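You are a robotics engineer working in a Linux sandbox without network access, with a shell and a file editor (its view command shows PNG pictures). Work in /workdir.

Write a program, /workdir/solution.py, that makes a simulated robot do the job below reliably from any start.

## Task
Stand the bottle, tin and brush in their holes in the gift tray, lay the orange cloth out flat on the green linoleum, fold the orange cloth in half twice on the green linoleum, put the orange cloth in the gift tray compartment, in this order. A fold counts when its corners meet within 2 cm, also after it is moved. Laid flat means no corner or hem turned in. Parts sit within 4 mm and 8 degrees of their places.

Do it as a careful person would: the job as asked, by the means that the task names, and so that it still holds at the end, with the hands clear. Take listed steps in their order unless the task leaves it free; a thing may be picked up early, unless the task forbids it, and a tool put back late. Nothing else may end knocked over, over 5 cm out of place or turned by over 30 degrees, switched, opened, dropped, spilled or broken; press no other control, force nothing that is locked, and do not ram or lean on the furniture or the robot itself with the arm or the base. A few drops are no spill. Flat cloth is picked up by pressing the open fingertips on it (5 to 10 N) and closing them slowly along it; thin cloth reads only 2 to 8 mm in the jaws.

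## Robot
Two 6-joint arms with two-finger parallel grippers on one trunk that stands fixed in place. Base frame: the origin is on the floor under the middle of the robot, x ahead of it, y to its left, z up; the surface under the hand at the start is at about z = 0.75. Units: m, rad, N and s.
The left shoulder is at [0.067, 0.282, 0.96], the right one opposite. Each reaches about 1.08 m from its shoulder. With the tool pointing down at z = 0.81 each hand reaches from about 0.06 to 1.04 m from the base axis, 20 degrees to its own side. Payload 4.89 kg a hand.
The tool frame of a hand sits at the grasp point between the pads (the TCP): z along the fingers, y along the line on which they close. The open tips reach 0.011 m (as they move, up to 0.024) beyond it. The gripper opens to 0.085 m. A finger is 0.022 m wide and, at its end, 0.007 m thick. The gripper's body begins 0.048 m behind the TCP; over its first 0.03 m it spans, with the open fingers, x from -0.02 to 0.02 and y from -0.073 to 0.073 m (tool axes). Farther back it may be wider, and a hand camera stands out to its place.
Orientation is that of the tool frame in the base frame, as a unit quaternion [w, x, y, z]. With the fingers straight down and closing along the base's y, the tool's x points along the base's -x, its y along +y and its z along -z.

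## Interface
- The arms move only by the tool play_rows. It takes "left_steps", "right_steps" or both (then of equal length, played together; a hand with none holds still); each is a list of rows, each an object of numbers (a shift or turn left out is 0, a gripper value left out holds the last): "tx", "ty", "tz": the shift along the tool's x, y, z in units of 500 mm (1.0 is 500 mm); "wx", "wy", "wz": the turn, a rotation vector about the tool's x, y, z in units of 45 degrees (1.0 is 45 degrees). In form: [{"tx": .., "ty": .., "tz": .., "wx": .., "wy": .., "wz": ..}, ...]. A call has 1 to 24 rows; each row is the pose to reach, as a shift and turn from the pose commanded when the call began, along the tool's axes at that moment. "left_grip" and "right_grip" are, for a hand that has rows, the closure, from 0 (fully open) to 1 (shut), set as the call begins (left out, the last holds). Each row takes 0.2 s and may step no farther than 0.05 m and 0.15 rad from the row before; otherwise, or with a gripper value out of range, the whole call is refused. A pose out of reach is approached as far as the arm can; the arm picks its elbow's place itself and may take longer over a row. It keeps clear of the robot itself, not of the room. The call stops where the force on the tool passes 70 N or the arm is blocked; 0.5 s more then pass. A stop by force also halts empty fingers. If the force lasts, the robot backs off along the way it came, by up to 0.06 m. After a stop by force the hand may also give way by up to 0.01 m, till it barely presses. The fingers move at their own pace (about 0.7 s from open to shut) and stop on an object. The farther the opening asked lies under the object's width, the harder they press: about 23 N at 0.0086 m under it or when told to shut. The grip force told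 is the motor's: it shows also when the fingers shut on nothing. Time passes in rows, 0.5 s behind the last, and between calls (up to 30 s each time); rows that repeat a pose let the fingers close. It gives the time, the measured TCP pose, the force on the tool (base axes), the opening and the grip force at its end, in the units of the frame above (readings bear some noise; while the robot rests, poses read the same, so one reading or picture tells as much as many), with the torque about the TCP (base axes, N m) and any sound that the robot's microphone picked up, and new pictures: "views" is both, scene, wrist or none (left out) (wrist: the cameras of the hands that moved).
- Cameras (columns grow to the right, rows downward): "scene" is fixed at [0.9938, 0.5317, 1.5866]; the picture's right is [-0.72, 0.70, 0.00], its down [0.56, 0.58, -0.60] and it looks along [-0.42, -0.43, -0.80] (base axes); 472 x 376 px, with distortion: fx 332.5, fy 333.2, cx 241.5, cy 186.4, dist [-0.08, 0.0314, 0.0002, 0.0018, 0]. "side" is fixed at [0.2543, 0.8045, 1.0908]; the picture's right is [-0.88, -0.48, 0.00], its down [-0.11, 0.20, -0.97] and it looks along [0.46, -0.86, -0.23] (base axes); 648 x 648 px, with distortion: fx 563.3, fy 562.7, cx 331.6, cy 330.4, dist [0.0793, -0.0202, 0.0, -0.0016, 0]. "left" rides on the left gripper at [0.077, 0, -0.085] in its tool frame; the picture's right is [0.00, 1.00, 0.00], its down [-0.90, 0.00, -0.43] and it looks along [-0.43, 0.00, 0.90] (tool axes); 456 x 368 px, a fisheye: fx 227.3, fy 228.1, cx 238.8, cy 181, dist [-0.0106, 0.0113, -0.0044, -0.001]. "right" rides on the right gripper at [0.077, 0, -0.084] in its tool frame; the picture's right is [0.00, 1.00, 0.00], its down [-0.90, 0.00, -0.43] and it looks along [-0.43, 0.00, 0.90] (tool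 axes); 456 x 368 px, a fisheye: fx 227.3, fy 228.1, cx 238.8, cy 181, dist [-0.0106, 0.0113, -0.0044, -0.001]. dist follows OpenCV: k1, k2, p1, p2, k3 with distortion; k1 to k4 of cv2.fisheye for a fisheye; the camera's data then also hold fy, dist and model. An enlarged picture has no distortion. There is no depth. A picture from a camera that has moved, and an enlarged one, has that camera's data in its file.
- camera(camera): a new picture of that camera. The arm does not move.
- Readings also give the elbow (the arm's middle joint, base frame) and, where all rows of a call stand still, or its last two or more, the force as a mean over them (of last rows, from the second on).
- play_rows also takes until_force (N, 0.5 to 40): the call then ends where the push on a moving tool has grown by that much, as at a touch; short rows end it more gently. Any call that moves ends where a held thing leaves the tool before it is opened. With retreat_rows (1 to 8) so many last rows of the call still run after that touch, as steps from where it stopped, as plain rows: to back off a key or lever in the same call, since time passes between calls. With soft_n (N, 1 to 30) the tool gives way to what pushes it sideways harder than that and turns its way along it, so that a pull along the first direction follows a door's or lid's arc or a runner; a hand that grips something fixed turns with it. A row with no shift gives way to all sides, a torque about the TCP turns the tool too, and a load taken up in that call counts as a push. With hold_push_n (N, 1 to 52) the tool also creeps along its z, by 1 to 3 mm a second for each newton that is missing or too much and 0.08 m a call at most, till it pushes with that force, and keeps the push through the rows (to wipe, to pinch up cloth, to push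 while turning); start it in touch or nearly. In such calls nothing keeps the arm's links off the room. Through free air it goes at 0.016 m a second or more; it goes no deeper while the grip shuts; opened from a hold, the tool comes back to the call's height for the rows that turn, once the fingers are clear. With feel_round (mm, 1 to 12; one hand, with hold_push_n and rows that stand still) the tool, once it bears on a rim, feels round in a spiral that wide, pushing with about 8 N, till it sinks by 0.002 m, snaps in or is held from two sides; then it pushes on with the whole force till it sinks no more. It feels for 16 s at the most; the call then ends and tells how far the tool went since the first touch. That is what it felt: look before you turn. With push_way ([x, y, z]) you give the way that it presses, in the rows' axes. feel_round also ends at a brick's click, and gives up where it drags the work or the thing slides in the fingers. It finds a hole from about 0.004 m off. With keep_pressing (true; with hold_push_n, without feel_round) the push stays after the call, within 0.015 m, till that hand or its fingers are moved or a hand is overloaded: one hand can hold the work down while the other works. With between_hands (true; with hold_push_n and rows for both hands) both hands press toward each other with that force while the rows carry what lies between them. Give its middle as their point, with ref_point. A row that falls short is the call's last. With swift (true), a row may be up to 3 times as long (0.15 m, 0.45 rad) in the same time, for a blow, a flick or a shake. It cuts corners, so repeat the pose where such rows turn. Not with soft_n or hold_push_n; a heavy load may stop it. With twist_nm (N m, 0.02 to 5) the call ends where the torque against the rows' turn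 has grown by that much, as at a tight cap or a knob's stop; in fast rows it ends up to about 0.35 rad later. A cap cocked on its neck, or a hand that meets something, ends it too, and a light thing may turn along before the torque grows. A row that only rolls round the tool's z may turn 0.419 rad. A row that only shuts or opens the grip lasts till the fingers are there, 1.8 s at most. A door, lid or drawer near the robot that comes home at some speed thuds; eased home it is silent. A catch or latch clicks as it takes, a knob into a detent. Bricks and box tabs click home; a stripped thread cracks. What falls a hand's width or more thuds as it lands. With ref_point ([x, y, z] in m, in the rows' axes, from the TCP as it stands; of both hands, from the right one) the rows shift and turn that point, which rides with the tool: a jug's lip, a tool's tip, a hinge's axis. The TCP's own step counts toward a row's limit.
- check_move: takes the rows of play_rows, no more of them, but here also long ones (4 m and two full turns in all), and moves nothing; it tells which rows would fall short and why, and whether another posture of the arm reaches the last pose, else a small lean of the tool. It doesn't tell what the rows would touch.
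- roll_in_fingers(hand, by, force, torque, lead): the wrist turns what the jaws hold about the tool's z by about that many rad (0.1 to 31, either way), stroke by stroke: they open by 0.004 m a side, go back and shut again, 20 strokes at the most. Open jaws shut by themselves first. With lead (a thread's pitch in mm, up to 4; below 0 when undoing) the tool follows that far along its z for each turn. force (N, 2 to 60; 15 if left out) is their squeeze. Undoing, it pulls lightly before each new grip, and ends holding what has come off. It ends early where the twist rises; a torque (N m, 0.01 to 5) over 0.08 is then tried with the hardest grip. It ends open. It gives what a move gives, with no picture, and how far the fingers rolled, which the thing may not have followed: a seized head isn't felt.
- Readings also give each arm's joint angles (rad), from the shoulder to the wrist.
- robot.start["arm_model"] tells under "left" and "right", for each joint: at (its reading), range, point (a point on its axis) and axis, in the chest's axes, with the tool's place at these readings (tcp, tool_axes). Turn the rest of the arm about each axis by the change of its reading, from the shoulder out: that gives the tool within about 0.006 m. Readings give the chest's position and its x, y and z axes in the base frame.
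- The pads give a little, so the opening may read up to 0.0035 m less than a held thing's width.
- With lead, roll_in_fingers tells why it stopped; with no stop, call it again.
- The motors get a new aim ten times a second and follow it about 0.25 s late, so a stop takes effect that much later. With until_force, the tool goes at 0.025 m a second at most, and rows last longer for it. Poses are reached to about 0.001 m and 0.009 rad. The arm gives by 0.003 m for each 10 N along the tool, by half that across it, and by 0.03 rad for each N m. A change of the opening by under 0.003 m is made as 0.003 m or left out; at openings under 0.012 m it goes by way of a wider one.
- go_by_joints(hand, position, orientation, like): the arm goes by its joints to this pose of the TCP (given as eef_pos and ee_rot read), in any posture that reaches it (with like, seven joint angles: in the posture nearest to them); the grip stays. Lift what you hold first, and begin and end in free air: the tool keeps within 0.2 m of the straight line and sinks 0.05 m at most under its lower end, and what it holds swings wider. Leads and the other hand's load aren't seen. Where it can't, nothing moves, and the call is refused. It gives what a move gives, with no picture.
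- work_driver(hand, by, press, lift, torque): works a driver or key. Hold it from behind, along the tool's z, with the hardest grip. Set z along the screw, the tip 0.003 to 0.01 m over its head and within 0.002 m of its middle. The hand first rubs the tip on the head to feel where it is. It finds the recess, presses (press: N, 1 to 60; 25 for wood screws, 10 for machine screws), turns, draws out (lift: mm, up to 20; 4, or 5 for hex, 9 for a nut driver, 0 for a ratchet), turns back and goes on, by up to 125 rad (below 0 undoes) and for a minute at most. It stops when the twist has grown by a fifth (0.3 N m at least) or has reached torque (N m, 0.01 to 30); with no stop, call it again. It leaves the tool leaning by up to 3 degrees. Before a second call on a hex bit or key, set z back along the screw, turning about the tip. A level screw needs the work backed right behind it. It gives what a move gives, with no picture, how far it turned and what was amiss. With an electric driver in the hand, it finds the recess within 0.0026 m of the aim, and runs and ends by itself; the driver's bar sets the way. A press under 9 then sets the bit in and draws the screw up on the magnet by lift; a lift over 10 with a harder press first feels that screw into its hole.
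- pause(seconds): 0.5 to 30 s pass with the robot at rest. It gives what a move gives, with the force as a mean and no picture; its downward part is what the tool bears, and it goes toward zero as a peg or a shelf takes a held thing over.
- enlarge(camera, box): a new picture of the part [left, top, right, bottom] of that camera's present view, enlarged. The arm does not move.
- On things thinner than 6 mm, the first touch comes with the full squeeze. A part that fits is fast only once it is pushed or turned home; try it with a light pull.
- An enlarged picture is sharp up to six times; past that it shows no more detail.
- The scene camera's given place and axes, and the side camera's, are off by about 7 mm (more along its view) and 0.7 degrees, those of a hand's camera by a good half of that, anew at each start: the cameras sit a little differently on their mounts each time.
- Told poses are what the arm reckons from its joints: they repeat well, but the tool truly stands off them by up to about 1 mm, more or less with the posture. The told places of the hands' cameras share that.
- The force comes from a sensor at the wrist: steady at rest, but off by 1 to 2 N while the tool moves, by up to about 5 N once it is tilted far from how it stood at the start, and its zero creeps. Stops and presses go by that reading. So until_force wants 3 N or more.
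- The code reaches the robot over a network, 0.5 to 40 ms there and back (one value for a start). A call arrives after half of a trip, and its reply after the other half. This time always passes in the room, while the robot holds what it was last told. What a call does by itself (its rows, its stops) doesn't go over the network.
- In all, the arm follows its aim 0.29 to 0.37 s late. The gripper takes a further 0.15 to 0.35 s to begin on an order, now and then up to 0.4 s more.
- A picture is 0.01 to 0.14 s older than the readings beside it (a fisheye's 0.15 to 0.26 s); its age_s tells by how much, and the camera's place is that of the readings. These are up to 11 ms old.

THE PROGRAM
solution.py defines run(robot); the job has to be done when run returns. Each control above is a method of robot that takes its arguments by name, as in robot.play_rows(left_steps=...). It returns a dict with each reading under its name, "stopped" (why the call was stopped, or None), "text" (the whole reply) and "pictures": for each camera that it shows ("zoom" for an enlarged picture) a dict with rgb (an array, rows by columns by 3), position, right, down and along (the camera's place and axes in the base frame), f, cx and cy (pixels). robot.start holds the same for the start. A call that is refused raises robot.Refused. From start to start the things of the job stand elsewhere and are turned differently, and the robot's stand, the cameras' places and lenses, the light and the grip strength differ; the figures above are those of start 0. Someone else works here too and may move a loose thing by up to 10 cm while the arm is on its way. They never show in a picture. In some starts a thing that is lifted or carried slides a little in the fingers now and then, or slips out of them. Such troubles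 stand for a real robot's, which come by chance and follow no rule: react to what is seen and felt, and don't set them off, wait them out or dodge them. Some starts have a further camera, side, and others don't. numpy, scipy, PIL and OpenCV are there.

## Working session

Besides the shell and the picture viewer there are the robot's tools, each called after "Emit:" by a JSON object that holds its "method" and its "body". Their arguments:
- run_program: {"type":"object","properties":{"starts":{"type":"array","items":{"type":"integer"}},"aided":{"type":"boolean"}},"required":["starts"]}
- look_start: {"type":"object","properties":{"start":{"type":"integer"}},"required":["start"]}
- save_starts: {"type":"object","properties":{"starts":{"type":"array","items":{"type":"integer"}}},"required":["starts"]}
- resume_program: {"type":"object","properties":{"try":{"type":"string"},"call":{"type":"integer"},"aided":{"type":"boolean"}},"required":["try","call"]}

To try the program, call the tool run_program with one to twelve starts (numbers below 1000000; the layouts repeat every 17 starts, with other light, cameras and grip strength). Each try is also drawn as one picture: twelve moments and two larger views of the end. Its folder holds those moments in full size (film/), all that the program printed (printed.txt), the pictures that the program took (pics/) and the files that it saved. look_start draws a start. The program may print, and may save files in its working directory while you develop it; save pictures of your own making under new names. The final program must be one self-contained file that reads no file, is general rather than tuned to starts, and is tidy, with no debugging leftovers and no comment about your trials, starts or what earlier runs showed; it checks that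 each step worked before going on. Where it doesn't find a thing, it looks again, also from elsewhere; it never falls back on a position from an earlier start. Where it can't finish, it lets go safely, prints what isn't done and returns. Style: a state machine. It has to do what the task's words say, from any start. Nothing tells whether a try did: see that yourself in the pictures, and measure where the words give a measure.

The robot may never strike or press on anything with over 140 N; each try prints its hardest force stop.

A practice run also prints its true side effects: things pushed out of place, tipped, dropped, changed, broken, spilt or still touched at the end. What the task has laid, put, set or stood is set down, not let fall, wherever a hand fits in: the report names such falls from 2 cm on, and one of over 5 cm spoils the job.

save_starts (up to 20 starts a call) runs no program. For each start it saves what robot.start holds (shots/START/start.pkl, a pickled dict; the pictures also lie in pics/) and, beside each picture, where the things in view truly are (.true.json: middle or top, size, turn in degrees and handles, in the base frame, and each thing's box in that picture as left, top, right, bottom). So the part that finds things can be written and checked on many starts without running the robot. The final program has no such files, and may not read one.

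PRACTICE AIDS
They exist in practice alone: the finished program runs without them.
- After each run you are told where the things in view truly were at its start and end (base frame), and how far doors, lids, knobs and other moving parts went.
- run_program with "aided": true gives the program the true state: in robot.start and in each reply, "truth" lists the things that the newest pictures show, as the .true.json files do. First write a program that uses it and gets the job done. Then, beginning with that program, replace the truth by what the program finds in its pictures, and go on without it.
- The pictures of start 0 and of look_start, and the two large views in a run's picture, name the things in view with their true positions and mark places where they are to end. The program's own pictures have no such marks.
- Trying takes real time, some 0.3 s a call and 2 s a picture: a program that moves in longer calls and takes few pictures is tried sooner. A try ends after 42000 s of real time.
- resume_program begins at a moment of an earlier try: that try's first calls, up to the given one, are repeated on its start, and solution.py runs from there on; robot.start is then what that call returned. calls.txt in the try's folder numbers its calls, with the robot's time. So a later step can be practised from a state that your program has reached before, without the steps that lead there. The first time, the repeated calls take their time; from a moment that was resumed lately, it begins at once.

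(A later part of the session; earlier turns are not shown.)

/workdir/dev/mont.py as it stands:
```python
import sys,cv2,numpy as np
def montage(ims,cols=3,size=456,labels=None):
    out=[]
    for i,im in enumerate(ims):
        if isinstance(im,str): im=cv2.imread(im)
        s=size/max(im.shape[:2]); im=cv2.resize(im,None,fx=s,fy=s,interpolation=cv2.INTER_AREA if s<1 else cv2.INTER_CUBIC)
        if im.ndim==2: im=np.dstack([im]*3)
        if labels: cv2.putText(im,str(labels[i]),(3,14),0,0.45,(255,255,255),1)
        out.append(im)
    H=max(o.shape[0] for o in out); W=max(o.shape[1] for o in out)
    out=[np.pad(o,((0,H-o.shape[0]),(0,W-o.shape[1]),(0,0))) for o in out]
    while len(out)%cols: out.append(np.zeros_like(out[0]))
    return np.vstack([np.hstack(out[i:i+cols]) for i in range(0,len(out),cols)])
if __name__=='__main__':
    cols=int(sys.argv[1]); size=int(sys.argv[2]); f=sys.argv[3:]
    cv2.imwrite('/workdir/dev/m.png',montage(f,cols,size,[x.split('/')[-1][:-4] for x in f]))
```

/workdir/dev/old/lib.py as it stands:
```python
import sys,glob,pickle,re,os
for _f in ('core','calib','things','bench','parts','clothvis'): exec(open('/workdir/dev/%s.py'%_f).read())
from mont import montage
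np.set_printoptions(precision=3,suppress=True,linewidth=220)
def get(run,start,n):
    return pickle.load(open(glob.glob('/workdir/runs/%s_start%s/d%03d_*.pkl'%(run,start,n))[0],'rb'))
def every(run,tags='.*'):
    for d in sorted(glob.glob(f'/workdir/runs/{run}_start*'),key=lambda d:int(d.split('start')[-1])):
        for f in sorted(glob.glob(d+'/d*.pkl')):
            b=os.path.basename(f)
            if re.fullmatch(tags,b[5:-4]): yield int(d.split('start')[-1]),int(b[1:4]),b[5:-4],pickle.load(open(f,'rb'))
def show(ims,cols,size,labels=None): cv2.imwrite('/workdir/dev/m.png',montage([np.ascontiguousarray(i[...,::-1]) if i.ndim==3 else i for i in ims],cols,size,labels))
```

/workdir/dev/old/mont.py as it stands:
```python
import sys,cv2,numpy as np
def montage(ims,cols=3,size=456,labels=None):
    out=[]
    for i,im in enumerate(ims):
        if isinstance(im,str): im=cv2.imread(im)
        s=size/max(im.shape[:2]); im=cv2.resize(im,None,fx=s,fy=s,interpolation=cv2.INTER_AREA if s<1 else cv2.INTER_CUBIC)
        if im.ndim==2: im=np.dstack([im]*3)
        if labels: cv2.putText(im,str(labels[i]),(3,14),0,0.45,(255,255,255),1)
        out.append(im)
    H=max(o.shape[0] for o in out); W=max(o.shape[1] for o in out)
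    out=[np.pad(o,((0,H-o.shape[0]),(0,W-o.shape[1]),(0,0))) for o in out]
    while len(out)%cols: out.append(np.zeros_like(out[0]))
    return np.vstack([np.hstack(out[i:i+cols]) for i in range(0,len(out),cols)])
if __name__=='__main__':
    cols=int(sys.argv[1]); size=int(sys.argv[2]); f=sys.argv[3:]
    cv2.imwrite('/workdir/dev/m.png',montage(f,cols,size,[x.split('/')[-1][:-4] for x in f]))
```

```bash
cd /workdir/dev; cat fold.py job.py spy.py var.py; cat mk.sh; cat calib.py
```

```text
# ---------------------------------------------------------------- folding the cloth and putting it away

OVERHANG, DIP, SPLAY = 0.024, 0.35, 1.2
LANDING_DIPS = (0.65, 0.8, 0.98)
HALF_DIAGONAL = CLOTH / np.sqrt(8)


def scooping(hand):
    """How a hand comes in from the side, along the table's edge."""
    return facing(way(-SIDE[hand] * SPLAY), DIP, -SIDE[hand])


def flip(hand, start, end, dip):
    """The way of a hand's finger tips through a fold; it turns over with its corner and lands at this dip."""
    halfway = leaned(tool(SIDE[hand] * np.pi / 2), (0, -SIDE[hand]), 1.1)
    landed = facing(way(np.pi + SIDE[hand] * SPLAY), dip, SIDE[hand])
    turns = Slerp([0, 0.5, 1], Rotation.from_matrix([scooping(hand), halfway, landed]))
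    arc = ((0, 0, 0), (0.1, 0.25, 0.1), (0.25, 0.58, 0.25), (0.5, 0.82, 0.5), (0.75, 0.62, 0.75), (0.9, 0.3, 0.9), (1, 0, 1))
    if Folder.LEAD:
        arc = ((0, 0, 0), (0.045, 0.03, 0.38), (0.1, 0.25, 0.55), (0.25, 0.58, 0.68), (0.5, 0.82, 0.75), (0.75, 0.62, 0.88), (0.9, 0.3, 0.97), (1, 0, 1))
    return [(at(start + (end - start) * t, TABLE + 0.016 + 0.004 * t + rise * norm(end - start) / 2), turns(turned).as_matrix())
            for t, rise, turned in arc]


def swept(path):
    """The room that the shut gripper takes up along such a way, and as it is drawn out at the end."""
    tips, rot = path[-1]
    path = path + [(tips - at(unit(rot[:2, 2]), 0) * 0.036, rot)]
    return np.vstack([placed(gripper_balls(0.015), *by_tips(*leg)) for leg in path])


class Folder:
    """Takes the cloth by its faces where it is slid over the table's edge, which leaves no pleats in it."""
    LEAD = 0

    def __init__(self, cloth):
        self.cloth, self.bench, self.arms = cloth, cloth.bench, cloth.arms
        self.open_way = None

    def needed_room(self):
        """The room beside the cloth's place that laying out and folding take up, as balls."""
        points, _ = rim((CLOTH / 2, CLOTH / 2), self.cloth.place, 0.02)
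        start = np.array([self.bench.edge - 0.014, self.cloth.place[1] - CLOTH / 2 + 0.022])
        balls = swept(flip("right", start, start + AHEAD * (CLOTH - 0.02), LANDING_DIPS[-1])) + (0, 0, 0, 0.008)
        return np.vstack([np.c_[points, np.tile((TABLE + 0.12, 0.1), (len(points), 1))], balls[balls[:, 2] < TABLE + 0.15]])

    def _to_edge(self, sheet, side):
        """Slides the cloth until the side from this corner to the one before it overhangs the table's edge evenly.

        Gives the view of it there, and its length from each hand's corner to the far end.
        """
        edge, quad = self.bench.edge, np.roll(sheet.quad, -side, 0)
        lengths = dict.fromkeys(HANDS, CLOTH - 0.005)
        for _ in range(6):
            if quad[:, 0].min() > edge + 0.004:
                lengths = dict(right=norm(quad[0] - quad[1]), left=norm(quad[3] - quad[2]))
            for hand, near, far in (("right", 0, 1), ("left", 3, 2)):
                quad[near] = quad[far] + unit(quad[near] - quad[far]) * lengths[hand]
            if np.abs(edge - quad[[0, 3], 0] - OVERHANG).max() < 0.004 and abs(quad[:, 1].mean() - self.cloth.place[1]) < 0.015:
                return sheet, lengths
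            turn = wrap(np.pi / 2 - heading(quad[3] - quad[0]))
            goal = np.array([edge + np.mean(list(lengths.values())) / 2 - OVERHANG + 0.04 * (abs(turn) > 0.3), self.cloth.place[1]])
            self.cloth.glide(quad.mean(0), goal, turn)
            area, sheet = sheet.area, self.cloth.view("left", goal, 0.18)
            if abs(sheet.area / area - 1) > 0.15:
                raise Trouble("the cloth has not slid as a whole")
            quad = sheet.quad.copy()
        raise Trouble("the cloth does not come to lie at the table's edge")

    def _under(self, rots, tips, opening, **step):
        """The poses with the tip of each hand's lower finger at its point."""
        for hand, rot in rots.items():
            step[hand] = (tips[hand] - rot[:, 2] * tip_reach(opening) + rot[:, 1] * np.sign(rot[2, 1]) * opening / 2, rot)
        return step

    def _scoop_ends(self, places):
        """Comes in from both sides under the overhanging hem and takes its ends by their faces."""
        rots = {h: scooping(h) for h in HANDS}

        def under(back, out, z, opening, **step):
            x = self.bench.edge - 0.011 * np.sin(SPLAY) - out
            tips = {h: np.array([x, places[h], TABLE + z]) - at(unit(rots[h][:2, 2]), 0) * back for h in HANDS}
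            return self._under(rots, tips, opening, **step)

        self.bench.travel(0.058, **under(0.05, 0.003, 0.06, 0.058))
        self.bench.move(under(0.05, 0.003, -0.028, 0.058), under(0, 0.003, -0.028, 0.058, step=0.02))
        self.cloth.holding = list(HANDS)
        self.arms.go(under(0, 0.004, 0, 0, step=0.005), rest=1, opening=0)
        self.cloth.check_hold()

    def fold(self, sheet, side):
        """Lays the corners of one side, from this corner to the one before it, on those of the opposite side."""
        arms, edge = self.arms, self.bench.edge
        sheet, lengths = self._to_edge(sheet, side)
        far = dict(left=sheet.quad[2], right=sheet.quad[1])
        brink = sheet.line[np.abs(sheet.line[:, 0] - edge - 0.014) < 0.008, 1]
        hems = {h: np.median(brink[SIDE[h] * (brink - sheet.middle[1]) > 0]) for h in HANDS}
        self._scoop_ends({h: hems[h] - SIDE[h] * 0.022 for h in HANDS})
        paths = {}
        for hand in HANDS:
            axis, start = unit(far[hand] - (edge + 0.014, hems[hand])), arms.tips(hand)[:2] - (0, SIDE[hand] * 0.001)
            end = start + axis * (2 * (far[hand] - start) @ axis - lengths[hand])
            paths[hand] = max((flip(hand, start, end, dip) for dip in LANDING_DIPS),
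                              key=lambda path: min(0.008, clearance(swept(path), self.bench.things)))
        self.cloth.carry(*[dict(zip(HANDS, legs)) for legs in zip(*paths.values())], step=0.025)
        self.cloth.release({h: -0.036 * unit(arms.rot(h)[:2, 2]) for h in HANDS})
        self.cloth.seen_at = (far["left"] + far["right"]) / 2 - AHEAD * CLOTH / 4
        self.open_way = np.pi / 4

    def corner_to_edge(self, sheet):
        """Slides the folded cloth until its four loose corners point over the table's edge; gives its pose there."""
        y = max(0.05, self.bench.lino[1] + 0.05)
        for _ in range(4):
            middle = sheet.quad.mean(0)
            aim = self.open_way + np.mean([wrap(heading(xy - middle) - self.open_way, np.pi / 2) for xy in sheet.quad])
            turn, self.open_way = wrap(np.pi - aim), np.pi
            if abs(turn) < 0.12:
                goal = np.array([self.bench.edge + HALF_DIAGONAL - 0.045, y])
                self.cloth.glide(middle, goal, turn, 0.05)
                return Pose(goal, np.pi / 4)
            goal = np.array([self.bench.edge + HALF_DIAGONAL + 0.012, y])
            self.cloth.glide(middle, goal, turn * 1.03, 0.05)
            sheet = self.cloth.view("left", goal, 0.14)
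            if not sheet.is_folded(CLOTH / 2, CLOTH / 2):
                raise Trouble("the folded cloth has not slid as a whole")
        raise Trouble("the folded cloth does not turn")

    def scoop_corner(self, y):
        """Takes the overhanging corner by its faces with the right hand, lifting it on the lower finger."""
        rots = dict(right=facing(AHEAD, DIP, 1))
        under = lambda out, z, opening, **step: self._under(
            rots, dict(right=np.array([self.bench.edge - out, y, TABLE + z])), opening, **step)
        self.bench.travel(FULL_OPENING, **under(0.056, 0.06, FULL_OPENING), **self.cloth.idle("right"))
        self.bench.move(under(0.066, -0.05, FULL_OPENING), under(0.008, -0.05, FULL_OPENING, step=0.02),
                        under(0.009, -0.012, FULL_OPENING, step=0.02))
        self.cloth.holding = ["right"]
        for opening, out, z in ((0.05, 0.007, -0.008), (0.02, 0.007, -0.004), (0, 0.004, 0)):
            self.arms.go(under(out, z, opening), rest=2, opening=opening)
        self.cloth.check_hold()

    def way_in(self, things, depth=0.037):
        """The roomiest way of laying the cloth, held at this depth by a corner, along a diagonal of the compartment:
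        the room, the way from that corner inward, the hand's orientation and the path of its finger tips."""
        tray, length, ways = things["tray"], 2 * HALF_DIAGONAL - depth, []
        around = {name: pose for name, pose in things.items() if name not in ("tray", "stack")}
        for inward in way(tray.yaw + np.pi / 4 + np.arange(4) * np.pi / 2).T:
            end = tray.world(COMPARTMENT[0]) + inward * (0.008 - HALF_DIAGONAL + depth)
            path = [at(end + inward * ahead, TRAY_FLOOR + z) for ahead, z in (
                (length + 0.02, length + 0.04), (length - 0.02, length - 0.005), (length * 0.4, length * 0.5), (0, 0.016))]
            for dip in (0.88, 1.05, 1.2) * bool(inward[0] > -0.4):
                rot = facing(inward, dip, 1)
                room = min(self.bench.room("right", *by_tips(point, rot), 0.015, around)
                           for point in (*path, path[-1] + at(-depth * inward, 0.016)))
                ways.append((min(room, 0.012) + 0.002 * inward[0] - 0.01 * dip, len(ways), room, inward, rot, path))
        return max(ways)[2:]

    def lay_in(self):
        """Hangs the folded cloth from its corner and lays it down in the compartment."""
        arms = self.arms
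        _, inward, rot, path = self.way_in(self.bench.things)
        start, level = arms.tips("right"), facing(AHEAD, 0.88, 1)
        legs = ((start + UP * 0.02, arms.rot("right")), (start + (0.05, 0, 0.11), level),
                (at(start + (0.12, 0, 0), path[0][2]), level), (path[0], rot))
        self.cloth.carry(*[dict(right=leg) for leg in legs], step=0.03, rest=3)
        self.cloth.carry(*[dict(right=(point, rot)) for point in path[1:]], step=0.025)
        self.cloth.release(dict(right=-0.039 * inward), 0.016)
        self.cloth.seen_at = self.bench.things["tray"].world(COMPARTMENT[0])


# ---------------------------------------------------------------- the job

class State(Enum):
    """The steps of the job: what each has to bring about, and how often it may be entered."""
    SURVEY = ("finding the things", 3)
    STAND_PARTS = ("standing the parts in their holes", 16)
    MAKE_ROOM = ("clearing the linoleum", 4)
    LAY_FLAT = ("laying the cloth out flat", 32)
    FOLD_ONCE = ("the first fold", 5)
    FOLD_TWICE = ("the second fold", 6)
    STOW = ("putting the cloth in the compartment", 5)
    TIDY_UP = ("putting the tray back and checking it", 4)
    DONE = ("done", 0)


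class Job:
    """Each state's method does a step, checks it and gives the next state; after trouble the hands let go and the
    state is entered again."""

    def __init__(self, robot):
        self.robot, self.bench = robot, Bench(robot)
        self.tray, self.cloth = Tray(self.bench), Cloth(self.bench)
        self.spreader, self.folder = Spreader(self.cloth), Folder(self.cloth)
        self.sheet = None

    def run(self):
        state, visits = State.SURVEY, Counter()
        while state is not State.DONE and visits[state] < state.value[1]:
            visits[state] += 1
            try:
                state = getattr(self, state.name.lower())()
            except (Trouble, self.robot.Refused) as trouble:
                print(f"Trouble with {state.value[0]}: {trouble}.")
                self.let_go()
        self.withdraw()
        if state is not State.DONE:
            steps = list(State)
            print("Not done: " + ", ".join(step.value[0] for step in steps[steps.index(state):-1]) + ".")

    def let_go(self):
        self.sheet = None
        for action in (self.tray.let_go, self.cloth.let_go, self.raise_hands):
            try:
                action()
            except (Trouble, self.robot.Refused) as trouble:
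                print(f"Trouble with letting go: {trouble}.")

    def raise_hands(self):
        arms = self.bench.arms
        for hand in HANDS:
            if arms.pos(hand)[2] < TABLE + 0.12 and not self.tray.grasp:
                arms.grip([hand], min(arms.opening(hand) + 0.016, FULL_OPENING))
                if arms.pos(hand)[2] < TABLE + 0.03 and arms.rot(hand)[2, 2] > -0.5:
                    arms.go({hand: (arms.pos(hand) - at(unit(arms.rot(hand)[:2, 2]), 0) * 0.05, None)})
                self.bench.lift_off([hand], TABLE + 0.14 - arms.pos(hand)[2])

    def withdraw(self):
        try:
            if self.bench.lino is not None:
                self.bench.travel(**{h: self.bench.parked(h) for h in HANDS})
        except (Trouble, self.robot.Refused) as trouble:
            print(f"Trouble with withdrawing: {trouble}.")

    def view_cloth(self):
        """The newest view of the cloth, if nothing has touched it since; else a new one, with all of it on the table."""
        sheet, self.sheet = self.sheet or self.cloth.look(), None
        if sheet.line[:, 0].min() < self.bench.edge + 0.002:
            self.cloth.glide(sheet.middle, sheet.middle + AHEAD * 0.06)
            sheet = self.cloth.look()
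        return sheet

    def survey(self):
        self.bench.find_lino()
        self.bench.survey()
        self.bench.find_edge()
        return State.STAND_PARTS

    def stand_parts(self):
        tray = self.tray
        name = next((name for name in PARTS if name not in tray.filled), None)
        if name is None:
            return State.MAKE_ROOM
        tray.find()
        short = lambda pose: tray.lack_of_reach(pose, [middle for middle, _ in HOLES.values()])
        if short(self.bench.things["tray"]) > 0.008 and tray.free_shift(short).any():
            tray.slide(tray.free_shift(short))
        tray.take(name)
        tray.set_in()
        if not tray.stands(name):
            raise Trouble(f"the {name} does not stand in its hole")
        return State.STAND_PARTS

    def make_room(self):
        tray = self.tray
        tray.find()
        needed = self.folder.needed_room()
        fault = lambda pose: max(0, -clearance(needed, tray.solids(pose))) + 0.3 * tray.lack_of_reach(pose, [COMPARTMENT[0]])
        shift = tray.free_shift(fault)
        if fault(self.bench.things["tray"]) < 0.005 or norm(shift) < 0.015:
            return State.LAY_FLAT
        tray.slide(shift)
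        return State.MAKE_ROOM

    def lay_flat(self):
        sheet = self.view_cloth()
        if self.spreader.lies_flat(sheet):
            self.sheet = sheet
            return State.FOLD_ONCE
        self.spreader.improve(sheet)
        return State.LAY_FLAT

    def fold_once(self):
        sheet = self.view_cloth()
        if not sheet.is_flat():
            return State.LAY_FLAT
        self.folder.fold(sheet, 0)
        self.sheet = self.cloth.look()
        return State.FOLD_TWICE

    def fold_twice(self):
        sheet = self.view_cloth()
        if not sheet.is_folded(CLOTH, CLOTH / 2):
            self.sheet = sheet
            return State.LAY_FLAT
        self.folder.fold(sheet, 3 if sheet.sides[0] < sheet.sides[1] else 0)
        self.sheet = self.cloth.look()
        return State.STOW

    def stow(self):
        sheet, things = self.view_cloth(), self.bench.things
        if not sheet.is_folded(CLOTH / 2, CLOTH / 2):
            self.sheet = sheet
            return State.LAY_FLAT
        things["stack"] = self.folder.corner_to_edge(sheet)
        try:
            self.bring_back(lambda pose: max(0, 0.006 - self.folder.way_in(dict(things, **self.tray.solids(pose)))[0]))
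        finally:
            stack = things.pop("stack")
        self.folder.scoop_corner(stack.xy[1])
        self.folder.lay_in()
        return State.TIDY_UP

    def bring_back(self, fault):
        """Slides the tray back to where it stood, or as near to that as its pose there has no fault."""
        tray = self.tray
        for _ in range(2):
            home = self.bench.things["tray"].xy - tray.shifted
            shift = tray.free_shift(lambda pose: 0.3 * norm(pose.xy - home) + fault(pose))
            if norm(shift) > 0.025:
                tray.slide(shift)

    def tidy_up(self):
        tray = self.bench.things["tray"]
        sheet = self.cloth.view("right", tray.world(COMPARTMENT[0]), 0.15, TRAY_FLOOR + 0.008)
        self.tray.find()
        inside = outside(self.bench.things["tray"].local(sheet.line), COMPARTMENT[1], COMPARTMENT[0]).max() < 0
        print("inside", inside, sheet.sides, sheet.is_folded(CLOTH / 2, CLOTH / 2))
        self.bring_back(lambda pose: 0)
        return State.DONE


def run(robot):
    Job(robot).run()

import pickle, traceback
np.set_printoptions(precision=3,suppress=True,linewidth=200)
_n=[0]; _log=open('log.txt','w')
def keep(tag,**d):
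    _n[0]+=1; pickle.dump(d,open('d%03d_%s.pkl'%(_n[0],tag),'wb'))
def log(*a): _log.write(' '.join(map(str,a))+'\n'); _log.flush()
_N={'tray':'oak gift tray','bottle':'oil bottle','tin':'beeswax tin','brush':'wax brush','scrap':'scrap tray','chair':'doll chair'}
_mm=lambda v:'('+','.join('%d'%round(x*1000) for x in v)+')'
class Spy:
    def __init__(s,J):
        global fit_edges,locate,print
        s.J=J; s.B=B=J.bench; s.A=A=B.arms; s.TR={t['name']:t for t in J.robot.start.get('truth',[])}; s.tag='x'; s.calls=0; s.out=[]
        oc=A.call
        def call(name,**a):
            s.calls+=1; r=oc(name,**a)
            for t in r.get('truth') or []: s.TR[t['name']]=t
            if name=='play_rows':
                hs=[h for h in HANDS if h+'_steps' in a]
                log('    c%d %.1f'%(s.calls,r['time']),len(a[hs[0]+'_steps']),{k:(round(v,2) if isinstance(v,float) else v) for k,v in a.items() if 'steps' not in k},*['%s %s F%s w%.1f'%(h[0],A.tips(h).round(4),A.force(h).round(1),A.opening(h)*1000) for h in hs],r.get('stopped') or '',r['text'].split('\n')[0][:200] if 'feel_round' in a else '')
                if 'until_force' in a and a['until_force']==3: s.side()
            return r
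        A.call=call
        for f in('wide','close'):
            def w(*a,_f=getattr(B.eyes,f),_k=f):
                s.calls+=0; p=_f(*a); keep(s.tag+'_'+_k+a[0][0],pic=p,truth=list(s.TR.values()),args=a,lino=B.lino,state={h:(A.pos(h),A.rot(h),A.opening(h)) for h in HANDS}); return p
            setattr(B.eyes,f,w)
        fe,lo,pr=fit_edges,locate,print
        def err(n,p):
            t=s.TR.get(_N.get(n))
            return '%s %.0fdeg'%(_mm(p.xy-t['centre'][:2]),np.degrees(wrap(p.yaw-np.radians(t['yaw']),np.pi))) if t else p.xy
        def fit_edges(n,*a):
            p,q=fe(n,*a); log('   fit',n,'#%d %.2f'%(_n[0],q),err(n,p)); return p,q
        def locate(n,*a,**k):
            p,q=lo(n,*a,**k); log('   loc',n,'#%d %.2f'%(_n[0],q),err(n,p)); return p,q
        def print(*a):
            text=' '.join(map(str,a)); log('!',text,'#%d'%_n[0]); s.out.append('!'+text.split(': ',1)[-1][-50:])
        s.print=pr
        ov=J.cloth.view
        def view(*a,**k):
            sh=ov(*a,**k); log('V #%d'%_n[0],s.cloth(),'a%.3f'%(sh.area/CLOTH**2),'s'+_mm(sh.sides),'c'+_mm(sh.cuts),'b%.0f'%(sh.bulge*1000),'hid' if sh.hidden.any() else ''); return sh
        J.cloth.view=view
        s.trace(J,*[x.name.lower() for x in State][:-1]); s.trace(J.tray,'take','set_in','stands','slide')
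        s.trace(J.spreader,'_draw_out','_lay_roughly','_lay_by_hem','_smooth'); s.trace(J.cloth,'glide','let_go')
        s.trace(J.folder,'fold','_scoop_ends','scoop_corner','lay_in')
        on=J.cloth.nip
        def nip(holds,*a):
            on(holds,*a); t=s.TR.get('orange cloth')
            near=lambda xy:min((round(norm(np.array(c[:2])-xy)*1000),i) for i,c in enumerate(t['own_corners'])) if t else ''
            log('N',*['%s%s f%.1f %s w%.1f'%(h[0],_mm(x.xy),x.flaw,near(x.xy),A.opening(h)*1000) for h,x in holds.items()])
        J.cloth.nip=nip
    def cloth(s):
        t=s.TR.get('orange cloth')
        if not t: return ''
        c=np.array(t['own_corners']); d=np.linalg.norm(c[:,None]-c,axis=2); h=np.linalg.norm((c[:,None]-c)[...,:2],axis=2)
        pair=min((max(d[0,1],d[2,3]),max(h[0,1],h[2,3])),(max(d[0,3],d[1,2]),max(h[0,3],h[1,2])))
        return 'lo%.2f top%d z%s pair%s all%s'%(t['lies_open'],round((t['top_z']-.75)*1000),_mm(c[:,2]-.75),_mm(pair),_mm((d.max(),h.max())))
    def side(s):
        if 'side' in s.J.robot.start['pictures']:
            r=s.A.call('camera',camera='side'); keep(s.tag+'_side',pic=r['pictures']['side'],truth=r.get('truth'))
    def trace(s,obj,*names):
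        for n in names:
            def w(*a,_f=getattr(obj,n),_k=n,**k):
                log('>',_k,*[x if isinstance(x,str) else _mm(x) for x in a if isinstance(x,str) or isinstance(x,np.ndarray) and x.ndim==1],'#%d c%d t%.0f'%(_n[0],s.calls,s.A.last['time'])); s.tag=_k.strip('_').replace('_','')
                r=_f(*a,**k)
                if _k in('_scoop_ends','scoop_corner'): s.side()
                if _k in('stands',): log('=',r,{q:s.TR.get(_N[a[0]],{}).get(q) for q in('foot_top_z','tilt')})
                return r
            setattr(obj,n,w)
def run(robot):
    J=Job(robot); S=Spy(J); k=int(abs(robot.start['left_eef_pos'][0])*1e4)
    variant(J,k)
    try: J.run()
    except Exception: log(traceback.format_exc()); S.out.append(traceback.format_exc()[-200:])
    log('END',S.A.last['time'],S.cloth()); S.print(' '.join(S.out)[-300:],S.cloth())
def variant(J,k):
    Spreader.HEAP=k%2; Folder.LEAD=k//2%2; log('VAR heap',Spreader.HEAP,'lead',Folder.LEAD)
    n=Counter()
    def limit(name,most,then):
        f=getattr(J,name)
        def g():
            n[name]+=1
            if n[name]>most: print('LIMIT',name); return then
            return f()
        setattr(J,name,g)
    limit('stand_parts',9,State.MAKE_ROOM); limit('lay_flat',14,State.DONE)
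#!/bin/bash
cd /workdir/dev; cat core.py calib.py things.py bench.py parts.py clothvis.py cloth.py lay.py fold.py job.py "$@" > ../solution.py; python3 -m py_compile ../solution.py; python3 -m pyflakes ../solution.py 2>/dev/null | head


# ---------------------------------------------------------------- hand cameras

AXES = ("right", "down", "along")


def remounted(pic, fix):
    """The picture with its camera shifted by fix[:3] and turned by fix[3:], both in the axes of its tool."""
    turn = pic["tool"] @ spin(fix[3:]) @ pic["tool"].T
    return dict(pic, position=pic["position"] + pic["tool"] @ fix[:3], **{a: turn @ pic[a] for a in AXES})


def crest(before, top, after):
    """Where a parabola through three values has its top, counted from the middle one."""
    return 0.5 * (before - after) / (before - 2 * top + after - 1e-9)


def table_matches(one, other, centre, half):
    """Pairs of places at which two pictures show the same mark on the table."""
    plans = [Plan(pic, centre, half, TABLE) for pic in (one, other)]
    greys = [cv2.cvtColor(plan.rgb, cv2.COLOR_RGB2GRAY).astype(np.float32) for plan in plans]
    greys = [cv2.GaussianBlur(g, (0, 0), 0.8) - cv2.GaussianBlur(g, (0, 0), 5) for g in greys]
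    size, roam = 12, 20
    usable = (tints(plans[0].rgb)[..., 0] < 0.4) & (plans[0].rgb.max(-1) > 60) & plans[0].seen & plans[1].seen
    usable = ndimage.minimum_filter(usable, 2 * size + 5)
    usable[:size + roam] = usable[-size - roam:] = usable[:, :size + roam] = usable[:, -size - roam:] = False
    marks = cv2.goodFeaturesToTrack(greys[0], 150, 0.005, 10, mask=usable.astype(np.uint8), blockSize=15)
    pairs = []
    for col, row in ([] if marks is None else marks[:, 0].astype(int)):
        patch, field = [g[row - r:row + r + 1, col - r:col + r + 1] for g, r in zip(greys, (size, size + roam))]
        score = cv2.matchTemplate(field, patch, cv2.TM_CCOEFF_NORMED)
        i, j = np.unravel_index(np.argmax(score), score.shape)
        if score[i, j] > 0.8 and 0 < min(i, j) and max(i, j) < 2 * roam:
            shift = np.array([j + crest(*score[i, j - 1:j + 2]), i + crest(*score[i - 1:i + 2, j])]) - roam
            pairs.append([at(plans[0].place(np.array([col, row]) + d), TABLE) for d in (0, shift)])
    return np.array(pairs).reshape(-1, 2, 3)


def mount_error(pics, centre, half):
    """How a hand's camera is off its told place, from pictures of one piece of table at several turns."""
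    links = [(a, b, table_matches(a, b, centre, half)) for i, a in enumerate(pics) for b in pics[:i]]
    spread = np.array([0.003] * 3 + [0.006] * 3)

    def landed(pic, points, fix):
        eye = pic["position"] + pic["tool"] @ fix[:3]
        rays = (points - pic["position"]) @ pic["tool"] @ spin(fix[3:]).T @ pic["tool"].T
        return (eye + rays * (TABLE - eye[2]) / rays[:, 2:])[:, :2]

    def gaps(fix):
        return np.vstack([landed(a, pairs[:, 0], fix) - landed(b, pairs[:, 1], fix) for a, b, pairs in links])

    best = np.zeros(6)
    if len(gaps(best)) < 30:
        return best, 0
    for scale in np.repeat([0.01, 0.004, 0.002, 0.001], 4):
        weight = 1 / (1 + np.sum(gaps(best) ** 2, 1, keepdims=True) / scale ** 2)
        best = least_squares(lambda fix: np.r_[(gaps(fix) * weight).ravel() / 0.001, fix / spread],
                             best, x_scale=spread, max_nfev=3).x
    return best, int(np.sum(np.linalg.norm(gaps(best), axis=1) < 0.001))
```

```bash
cd /workdir; ls; ls tries 2>/dev/null | tail -30; cat dev/cl.sh dev/lib.py dev/fe.py
```

```text
__pycache__
dev
pics
runs
shots
solution.py
start0
#!/bin/bash
# cl.sh RUN start: compact cloth log
awk '/^> lay_flat/{p=1} p' /workdir/runs/$1_start$2/log.txt | grep -E '^(V|N|!|>)' | grep -vE '^> (lay_flat|fold_once|fold_twice|_scoop_ends)' | sed -E 's/^> _?([a-z_]+).*(c[0-9]+) t[0-9]+/>\1 \2/; s/ pair\([0-9,]+\) all\([0-9]{3},[0-9]+\)//; s/Trouble with [^:]*: //' | awk '{ if ($0 ~ /^V/) printf "\n%s", $0; else printf " %s", $0 } END {print ""}'
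import sys,glob,pickle,re,os
for _f in ('core','calib','things','bench','parts','clothvis','cloth','lay','fold','job'): exec(open('/workdir/dev/%s.py'%_f).read())
from mont import montage
np.set_printoptions(precision=3,suppress=True,linewidth=220)
def get(run,start,n):
    return pickle.load(open(glob.glob('/workdir/runs/%s_start%s/d%03d_*.pkl'%(run,start,n))[0],'rb'))
def every(run,tags='.*'):
    for d in sorted(glob.glob(f'/workdir/runs/{run}_start*'),key=lambda d:int(d.split('start')[-1])):
        for f in sorted(glob.glob(d+'/d*.pkl')):
            b=os.path.basename(f)
            if re.fullmatch(tags,b[5:-4]): yield int(d.split('start')[-1]),int(b[1:4]),b[5:-4],pickle.load(open(f,'rb'))
def show(ims,cols,size,labels=None): cv2.imwrite('/workdir/dev/m.png',montage([np.ascontiguousarray(i[...,::-1]) if i.ndim==3 else i for i in ims],cols,size,labels))
"""fold errors"""
from lib import *
cl=lambda d:np.array([x for x in d['truth'] if x['name']=='orange cloth'][0]['own_corners'])
E=list(every(sys.argv[1],'(glide|scoopends)_closel')); f=lambda v:str((v*1000).round().astype(int).tolist()).replace(' ','')
for i,(s,n,t,d) in enumerate(E):
    if t=='scoopends_closel' and E[i-1][2]=='glide_closel':
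        a,c=cl(E[i-1][3]),cl(d)
        if np.ptp(a[:,1])<.1: continue
        far=np.argsort(-a[:,0])[:2]; near=np.argsort(-a[:,0])[2:]; far=far[np.argsort(-a[far,1])]; near=near[np.argsort(-a[near,1])]
        v=re.search('lead .',open(glob.glob(f'../runs/{sys.argv[1]}_start{s}/log.txt')[0]).read())
        print(s,n,v and v[0],*['%s len %d z%d top-far0 %s drag %s |'%(h,1000*norm(a[far[k]]-a[near[k]]),1000*a[near[k],2]-750,f(c[near[k]]-a[far[k]]),f((c-a)[far[k]][:2])) for k,h in enumerate('LR')])
```

View /workdir/dev/m.png

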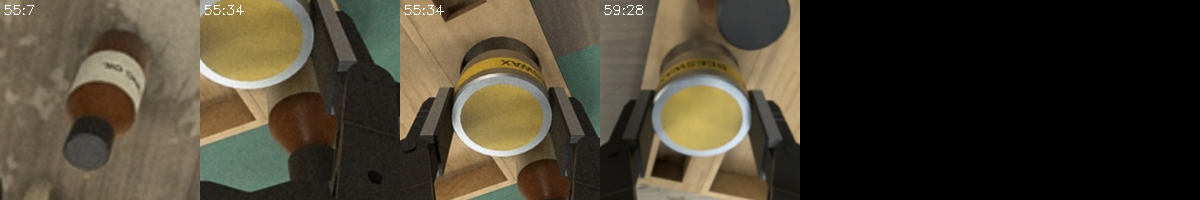

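```bash
cd /workdir/runs; for d in $(ls -d 0*_start*); do n=$(grep -c -i "left the tool" $d/log.txt 2>/dev/null); if [ "${n:-0}" -gt 0 ]; then echo "$d: $(grep -i -E '^> (take|lay_flat|fold |lay_in)|left the tool' $d/log.txt | grep -v '^!' | awk '{ if ($1==">") printf "%s ", ($2=="take"?$3:$2); else printf "SLIP(%s) ", $2 }' | sed -E 's/(lay_flat )+/L /g')"; fi; done; for s in 51 52 53 54 55 56 57 58 59 60 61 62; do echo "$s $(grep -E '^(V|> (_draw_out|_lay_roughly|_lay_by_hem|_smooth|glide|fold |lay_in))' 026_start$s/log.txt | awk '{ if ($1=="V") printf "%s ", substr($3,3); else printf "%s ", substr($2,($2 ~ /^_lay/)?6:($2 ~ /^_/ ? 2:1),1) }')"; done
```

```text
009_start17: SLIP({}) SLIP(a) SLIP({}) SLIP(a) 
009_start22: SLIP({}) SLIP(a) 
009_start25: SLIP({}) SLIP(a) 
010_start37: SLIP(15) SLIP(a) SLIP(17) SLIP(18) SLIP(a) 
010_start45: SLIP(2) SLIP(1) SLIP(a) 
013_start41: SLIP(1) 
026_start52: bottle tin brush L fold SLIP(230.9) L fold fold L 
026_start56: bottle tin brush brush L SLIP(429.9) 
026_start60: bottle tin brush SLIP(69.6) brush L fold fold lay_in 
026_start61: bottle tin brush SLIP(81.5) brush brush brush SLIP(114.4) brush SLIP(127.1) brush SLIP(138.2) brush L fold fold lay_in 
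026_start62: bottle tin SLIP(41.9) tin brush SLIP(74.5) brush brush brush brush brush L fold fold lay_in 
51 h 0.21 g 0.20 r 0.95 0.95 g 0.96 s 0.98 b 0.96 b 0.98 s 0.99 f g 0.97 g 0.97 0.53 f g 0.52 g 0.52 0.28 g 0.29 0.29 r 0.40 r 0.39 g 0.44 r 0.31 0.31 g 0.31 r 0.41 r 0.25 g 0.26 d 
52 h 0.22 g 0.21 r 0.90 0.90 g 0.91 b 0.91 b 0.98 f g 0.97 0.61 0.61 g 0.61 0.61 b 0.96 s 0.98 f g 0.97 g 0.98 0.49 f g 0.50 g 0.51 0.28 r 0.21 0.21 g 0.23 r 0.33 0.33 g 0.34 d 0.29 r 0.27 g 0.36 r 
53 h 0.25 g 0.25 r 0.75 b 0.73 b 0.96 f g 0.94 0.51 f g 0.50 g 0.51 
54 h 0.22 g 0.26 r 0.86 0.86 g 0.95 g 0.96 s 1.00 f g 0.99 0.50 f g 0.51 g 0.52 0.28 r 0.25 0.25 g 0.26 r 0.80 0.80 g 0.75 r 0.61 0.61 g 0.63 r 0.86 0.86 g 0.84 b 0.95 s 0.98 b 0.96 s 0.97 f g 0.97 g 0.97 0.52 f g 0.52 g 0.51 0.30 
55 h 0.21 g 0.22 r 0.84 b 0.97 s 0.95 b 0.96 s 0.99 f g 0.98 0.50 f g 0.50 g 0.51 0.29 r 0.24 r 0.58 d 0.25 r 0.28 g 0.31 r 0.25 0.25 g 0.30 g 
56 h 0.28 0.28 g 0.28 r 0.88 0.88 g 0.93 g 0.74 b 0.74 b 0.74 b 0.74 d 0.36 r 0.66 0.66 g 0.69 r 0.84 b 0.96 s 0.98 b 0.94 s 0.71 0.66 0.67 g 0.78 0.78 0.78 g 
57 h 0.22 g 0.25 r 0.88 0.88 g 0.85 r 0.85 r 0.85 r 0.86 d 0.29 r 0.35 0.35 g 0.42 r 0.35 0.35 g 0.35 g 0.36 r 0.54 r 0.49 r 0.59 r 0.79 r 
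58 h 0.29 g 0.29 r 0.90 0.90 g 0.96 s 1.00 b 0.98 b 0.97 s 0.99 f g 1.00 g 1.00 0.53 f g 0.53 g 0.53 0.28 r 0.32 r 0.31 0.31 g 0.32 r 0.30 g 0.30 r 0.20 g 0.30 d 
59 h 0.19 g 0.20 r 0.74 g 0.66 b 0.98 s 1.00 f g 1.00 0.50 f g 0.50 g 0.50 0.27 g 0.27 g l 0.27 
60 h 0.27 0.27 g 0.27 r 0.91 0.91 g 0.96 g 0.94 s 1.00 b 0.98 s 0.97 b 0.98 s 1.00 f g 0.99 0.51 f g 0.51 g 0.51 0.26 g 0.27 g l 0.26 
61 h 0.28 g 0.28 r 0.83 0.83 g 0.97 g 0.98 s 1.00 f g 1.00 0.49 f g 0.51 g 0.52 0.27 g 0.28 g l 0.26 
62 h 0.21 g 0.21 r 0.96 0.96 g 0.95 s 1.00 g 0.99 f g 0.97 0.49 f g 0.51 g 0.51 0.26 g 0.27 g l 0.27 
```

```bash
cd /workdir/runs; tail -22 026_start53/log.txt | cut -c1-230; echo; awk '/^> _scoop_ends/{n++} n==1' 026_start54/log.txt | head -12 | cut -c1-230; cd ../dev; export PYTHONPATH=$PYTHONPATH:/workdir/dev:/workdir; python3 fe.py 026
```

```text
    c233 302.1 8 {'left_grip': 0.0, 'right_grip': 0.0, 'swift': True} l [0.821 0.174 0.904] F[ 0.9 -0.1  0.9] w84.8 r [ 0.742 -0.08   0.931] F[-1.8  0.1 -1.9] w85.2  
! Trouble with the second fold: the left hand fell short of its place. #85
> let_go #85 c233 t302
> fold_twice #85 c233 t302
    c234 302.9 8 {'left_grip': 0.0, 'right_grip': 0.0, 'swift': True} l [0.818 0.173 0.907] F[ 1.5 -0.1  1. ] w84.8 r [ 0.722 -0.1    0.944] F[-1.2 -0.5 -1.9] w85.2  
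! Trouble with the second fold: the left hand fell short of its place. #85
> let_go #85 c234 t303
> fold_twice #85 c234 t303
    c235 303.8 8 {'left_grip': 0.0, 'right_grip': 0.0, 'swift': True} l [0.814 0.171 0.911] F[ 0.9 -0.3  0.2] w84.8 r [ 0.705 -0.117  0.955] F[-1.  -0.7 -1.6] w85.2  
! Trouble with the second fold: the left hand fell short of its place. #85
> let_go #85 c235 t304
> fold_twice #85 c235 t304
    c236 304.9 8 {'left_grip': 0.0, 'right_grip': 0.0, 'swift': True} l [0.809 0.167 0.918] F[ 1.1 -0.4  1.3] w84.8 r [ 0.691 -0.131  0.966] F[-1.4  0.  -1.1] w85.2  
! Trouble with the second fold: the left hand fell short of its place. #85
> let_go #85 c236 t305
> fold_twice #85 c236 t305
    c237 306.7 8 {'left_grip': 0.0, 'right_grip': 0.0, 'swift': True} l [0.802 0.162 0.929] F[ 0.6 -0.2  1.4] w84.8 r [ 0.678 -0.143  0.975] F[-1.3 -0.3 -1.3] w85.2  
! Trouble with the second fold: the left hand fell short of its place. #85
> let_go #85 c237 t307
    c238 309.7 6 {'swift': True} l [0.591 0.489 1.038] F[ 0.  -0.5 -0.1] w84.8 r [ 0.59  -0.231  1.038] F[-0.5  0.6  0.2] w85.2  
! Not done: the second fold, putting the cloth in the compartment, putting the tray back and checking it. #85
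END 309.7 lo0.26 top20 z(1,5,10,1) pair(12,12) all(19,18)

> _scoop_ends #62 c189 t262
    c190 265.3 6 {'left_grip': 0.32, 'right_grip': 0.32, 'swift': True} l [0.504 0.311 0.838] F[4.2 2.6 0.8] w58.0 r [0.504 0.001 0.837] F[2.  0.2 2.4] w58.4  
    c191 267.0 5 {} l [0.52  0.263 0.75 ] F[3.8 3.5 0.7] w58.0 r [0.522 0.048 0.749] F[2.5 1.  1.7] w58.4  
    c192 268.7 5 {'left_grip': 1.0, 'right_grip': 1.0} l [0.517 0.272 0.752] F[ 5.1 -1.   5.5] w2.0 r [0.516 0.041 0.75 ] F[2.8 4.1 1.9] w1.6  
    c194 274.5 24 {} l [0.751 0.275 0.806] F[ 0.8 -1.9 -0.5] w1.6 r [0.752 0.045 0.809] F[2.3 2.4 0.3] w1.6  
    c195 275.8 3 {} l [0.777 0.274 0.769] F[ 0.8 -0.9 -0.9] w1.6 r [0.777 0.047 0.77 ] F[1.3 1.2 0.2] w1.6  
    c196 277.3 1 {'left_grip': 0.82, 'right_grip': 0.82} l [0.777 0.274 0.769] F[ 0.8 -0.2 -0.7] w14.9 r [0.778 0.047 0.77 ] F[ 1.1  0.7 -0.4] w14.9  
    c197 278.6 3 {} l [0.79  0.307 0.774] F[ 0.7 -0.6 -0.7] w14.9 r [0.79  0.013 0.775] F[0.8 0.5 0.2] w14.9  
    c198 279.8 2 {} l [0.79  0.307 0.854] F[ 0.2 -0.4 -1.3] w14.9 r [0.79  0.013 0.854] F[ 0.8  0.5 -0.9] w14.9  
    c199 282.8 10 {'left_grip': 0.0, 'right_grip': 0.0, 'swift': True} l [0.715 0.16  1.034] F[0.5 0.5 0. ] w85.3 r [ 0.54  -0.181  1.038] F[0.4 0.  0. ] w85.3  
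V #64 lo0.50 top14 z(1,1,2,1) pair(14,14) all(277,277) a0.493 s(138,278,138,278) c(1,5,4,2) b4 
> fold_twice #64 c200 t283
51 101 lead 0 L len 274 z9 top-far0 [3,2,2] drag [-3,-7] | R len 268 z-21 top-far0 [7,7,3] drag [-23,-9] |
52 64 lead 0 L len 270 z7 top-far0 [9,2,-3] drag [5,3] | R len 270 z3 top-far0 [7,-2,-5] drag [-2,-2] |
53 82 lead 1 L len 265 z-14 top-far0 [-6,5,9] drag [1,-3] | R len 266 z-14 top-far0 [7,-1,-4] drag [-6,-4] |
54 64 lead 0 L len 275 z-7 top-far0 [6,1,-1] drag [-2,2] | R len 270 z13 top-far0 [8,4,0] drag [-5,0] |
54 95 lead 0 L len 272 z9 top-far0 [10,-9,0] drag [-9,-4] | R len 270 z-3 top-far0 [6,-10,-10] drag [-8,-8] |
55 63 lead 0 L len 268 z5 top-far0 [8,-1,-3] drag [6,3] | R len 273 z-7 top-far0 [-2,-1,6] drag [-2,0] |
58 63 lead 1 L len 273 z-4 top-far0 [7,-2,0] drag [-1,-10] | R len 264 z-18 top-far0 [11,0,4] drag [-23,-10] |
59 53 lead 1 L len 273 z-11 top-far0 [10,-2,5] drag [-4,3] | R len 272 z6 top-far0 [5,-1,-1] drag [-3,0] |
60 67 lead 0 L len 272 z6 top-far0 [6,-4,-1] drag [-6,1] | R len 274 z8 top-far0 [-1,-4,-1] drag [2,-1] |
61 79 lead 1 L len 272 z-6 top-far0 [10,-5,-1] drag [-6,-1] | R len 273 z13 top-far0 [1,-4,1] drag [-1,-2] |
62 87 lead 0 L len 273 z-8 top-far0 [8,-5,-3] drag [-5,1] | R len 273 z-7 top-far0 [7,-1,6] drag [3,-2] |
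```

```bash
cd /workdir/runs; grep -B8 -m1 "fell short" 026_start53/log.txt | cut -c1-200; ls 026_start53 | grep -v pkl; grep -n -E '^ *23[1-3]\b' 026_start53/calls.txt | cut -c1-300; cd ../dev; cat dry.py | head -60
```

```text
    c224 285.7 5 {} l [0.569 0.145 0.749] F[ 1.1  1.3 -0.5] w58.0 r [0.57  0.072 0.75 ] F[ 0.5  0.  -2. ] w58.0  
    c225 287.3 5 {'left_grip': 1.0, 'right_grip': 1.0} l [0.564 0.15  0.75 ] F[  2.  -12.5   4.1] w2.4 r [0.564 0.066 0.752] F[ 1.4 14.1  1.7] w2.4  
    c227 292.8 24 {} l [0.789 0.148 0.822] F[  1.4 -12.2   0. ] w2.4 r [0.787 0.065 0.82 ] F[-2.6 12.3 -2.4] w2.4  
    c228 294.2 3 {} l [0.829 0.148 0.77 ] F[  1.2 -12.1   0.7] w2.4 r [0.826 0.065 0.769] F[-1.3 12.3 -2.1] w2.4  
    c229 296.9 1 {'left_grip': 0.82, 'right_grip': 0.82} l [0.828 0.145 0.768] F[1.3 0.2 1.2] w15.6 r [0.826 0.068 0.769] F[-1.7 -0.3 -3.3] w15.6  
    c230 298.1 3 {} l [0.843 0.186 0.775] F[1.5 0.1 0.6] w15.6 r [0.839 0.027 0.774] F[-1.7  0.2 -3.3] w15.6  
    c231 299.1 2 {} l [0.843 0.186 0.855] F[1.2 0.4 0.3] w15.6 r [0.84  0.026 0.853] F[-0.9  0.3 -3. ] w15.6  
    c232 301.1 10 {'left_grip': 0.0, 'right_grip': 0.0, 'swift': True} l [0.825 0.176 0.9  ] F[ 1.1 -0.2  1. ] w84.8 r [ 0.764 -0.058  0.915] F[-1.4 -0.4 -1.9] w85.2  
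! Trouble with the second fold: the left hand fell short of its place. #85
calls.txt
film
film.png
log.txt
pics
printed.txt
solution.py
231:231 299.1 s play_rows
232:232 301.1 s play_rows
233:233 302.1 s play_rows
"""runs the built solution on the fake robot, with a survey put in by hand"""
import runpy,os,sys,numpy as np,pickle,glob
from fake import Fake
os.makedirs('/tmp/dry',exist_ok=True); os.chdir('/tmp/dry')
G=runpy.run_path('/workdir/solution.py'); G['run'](Fake(7))
os.system('grep -v "^    c" log.txt | cut -c1-200 | tail -25')
```

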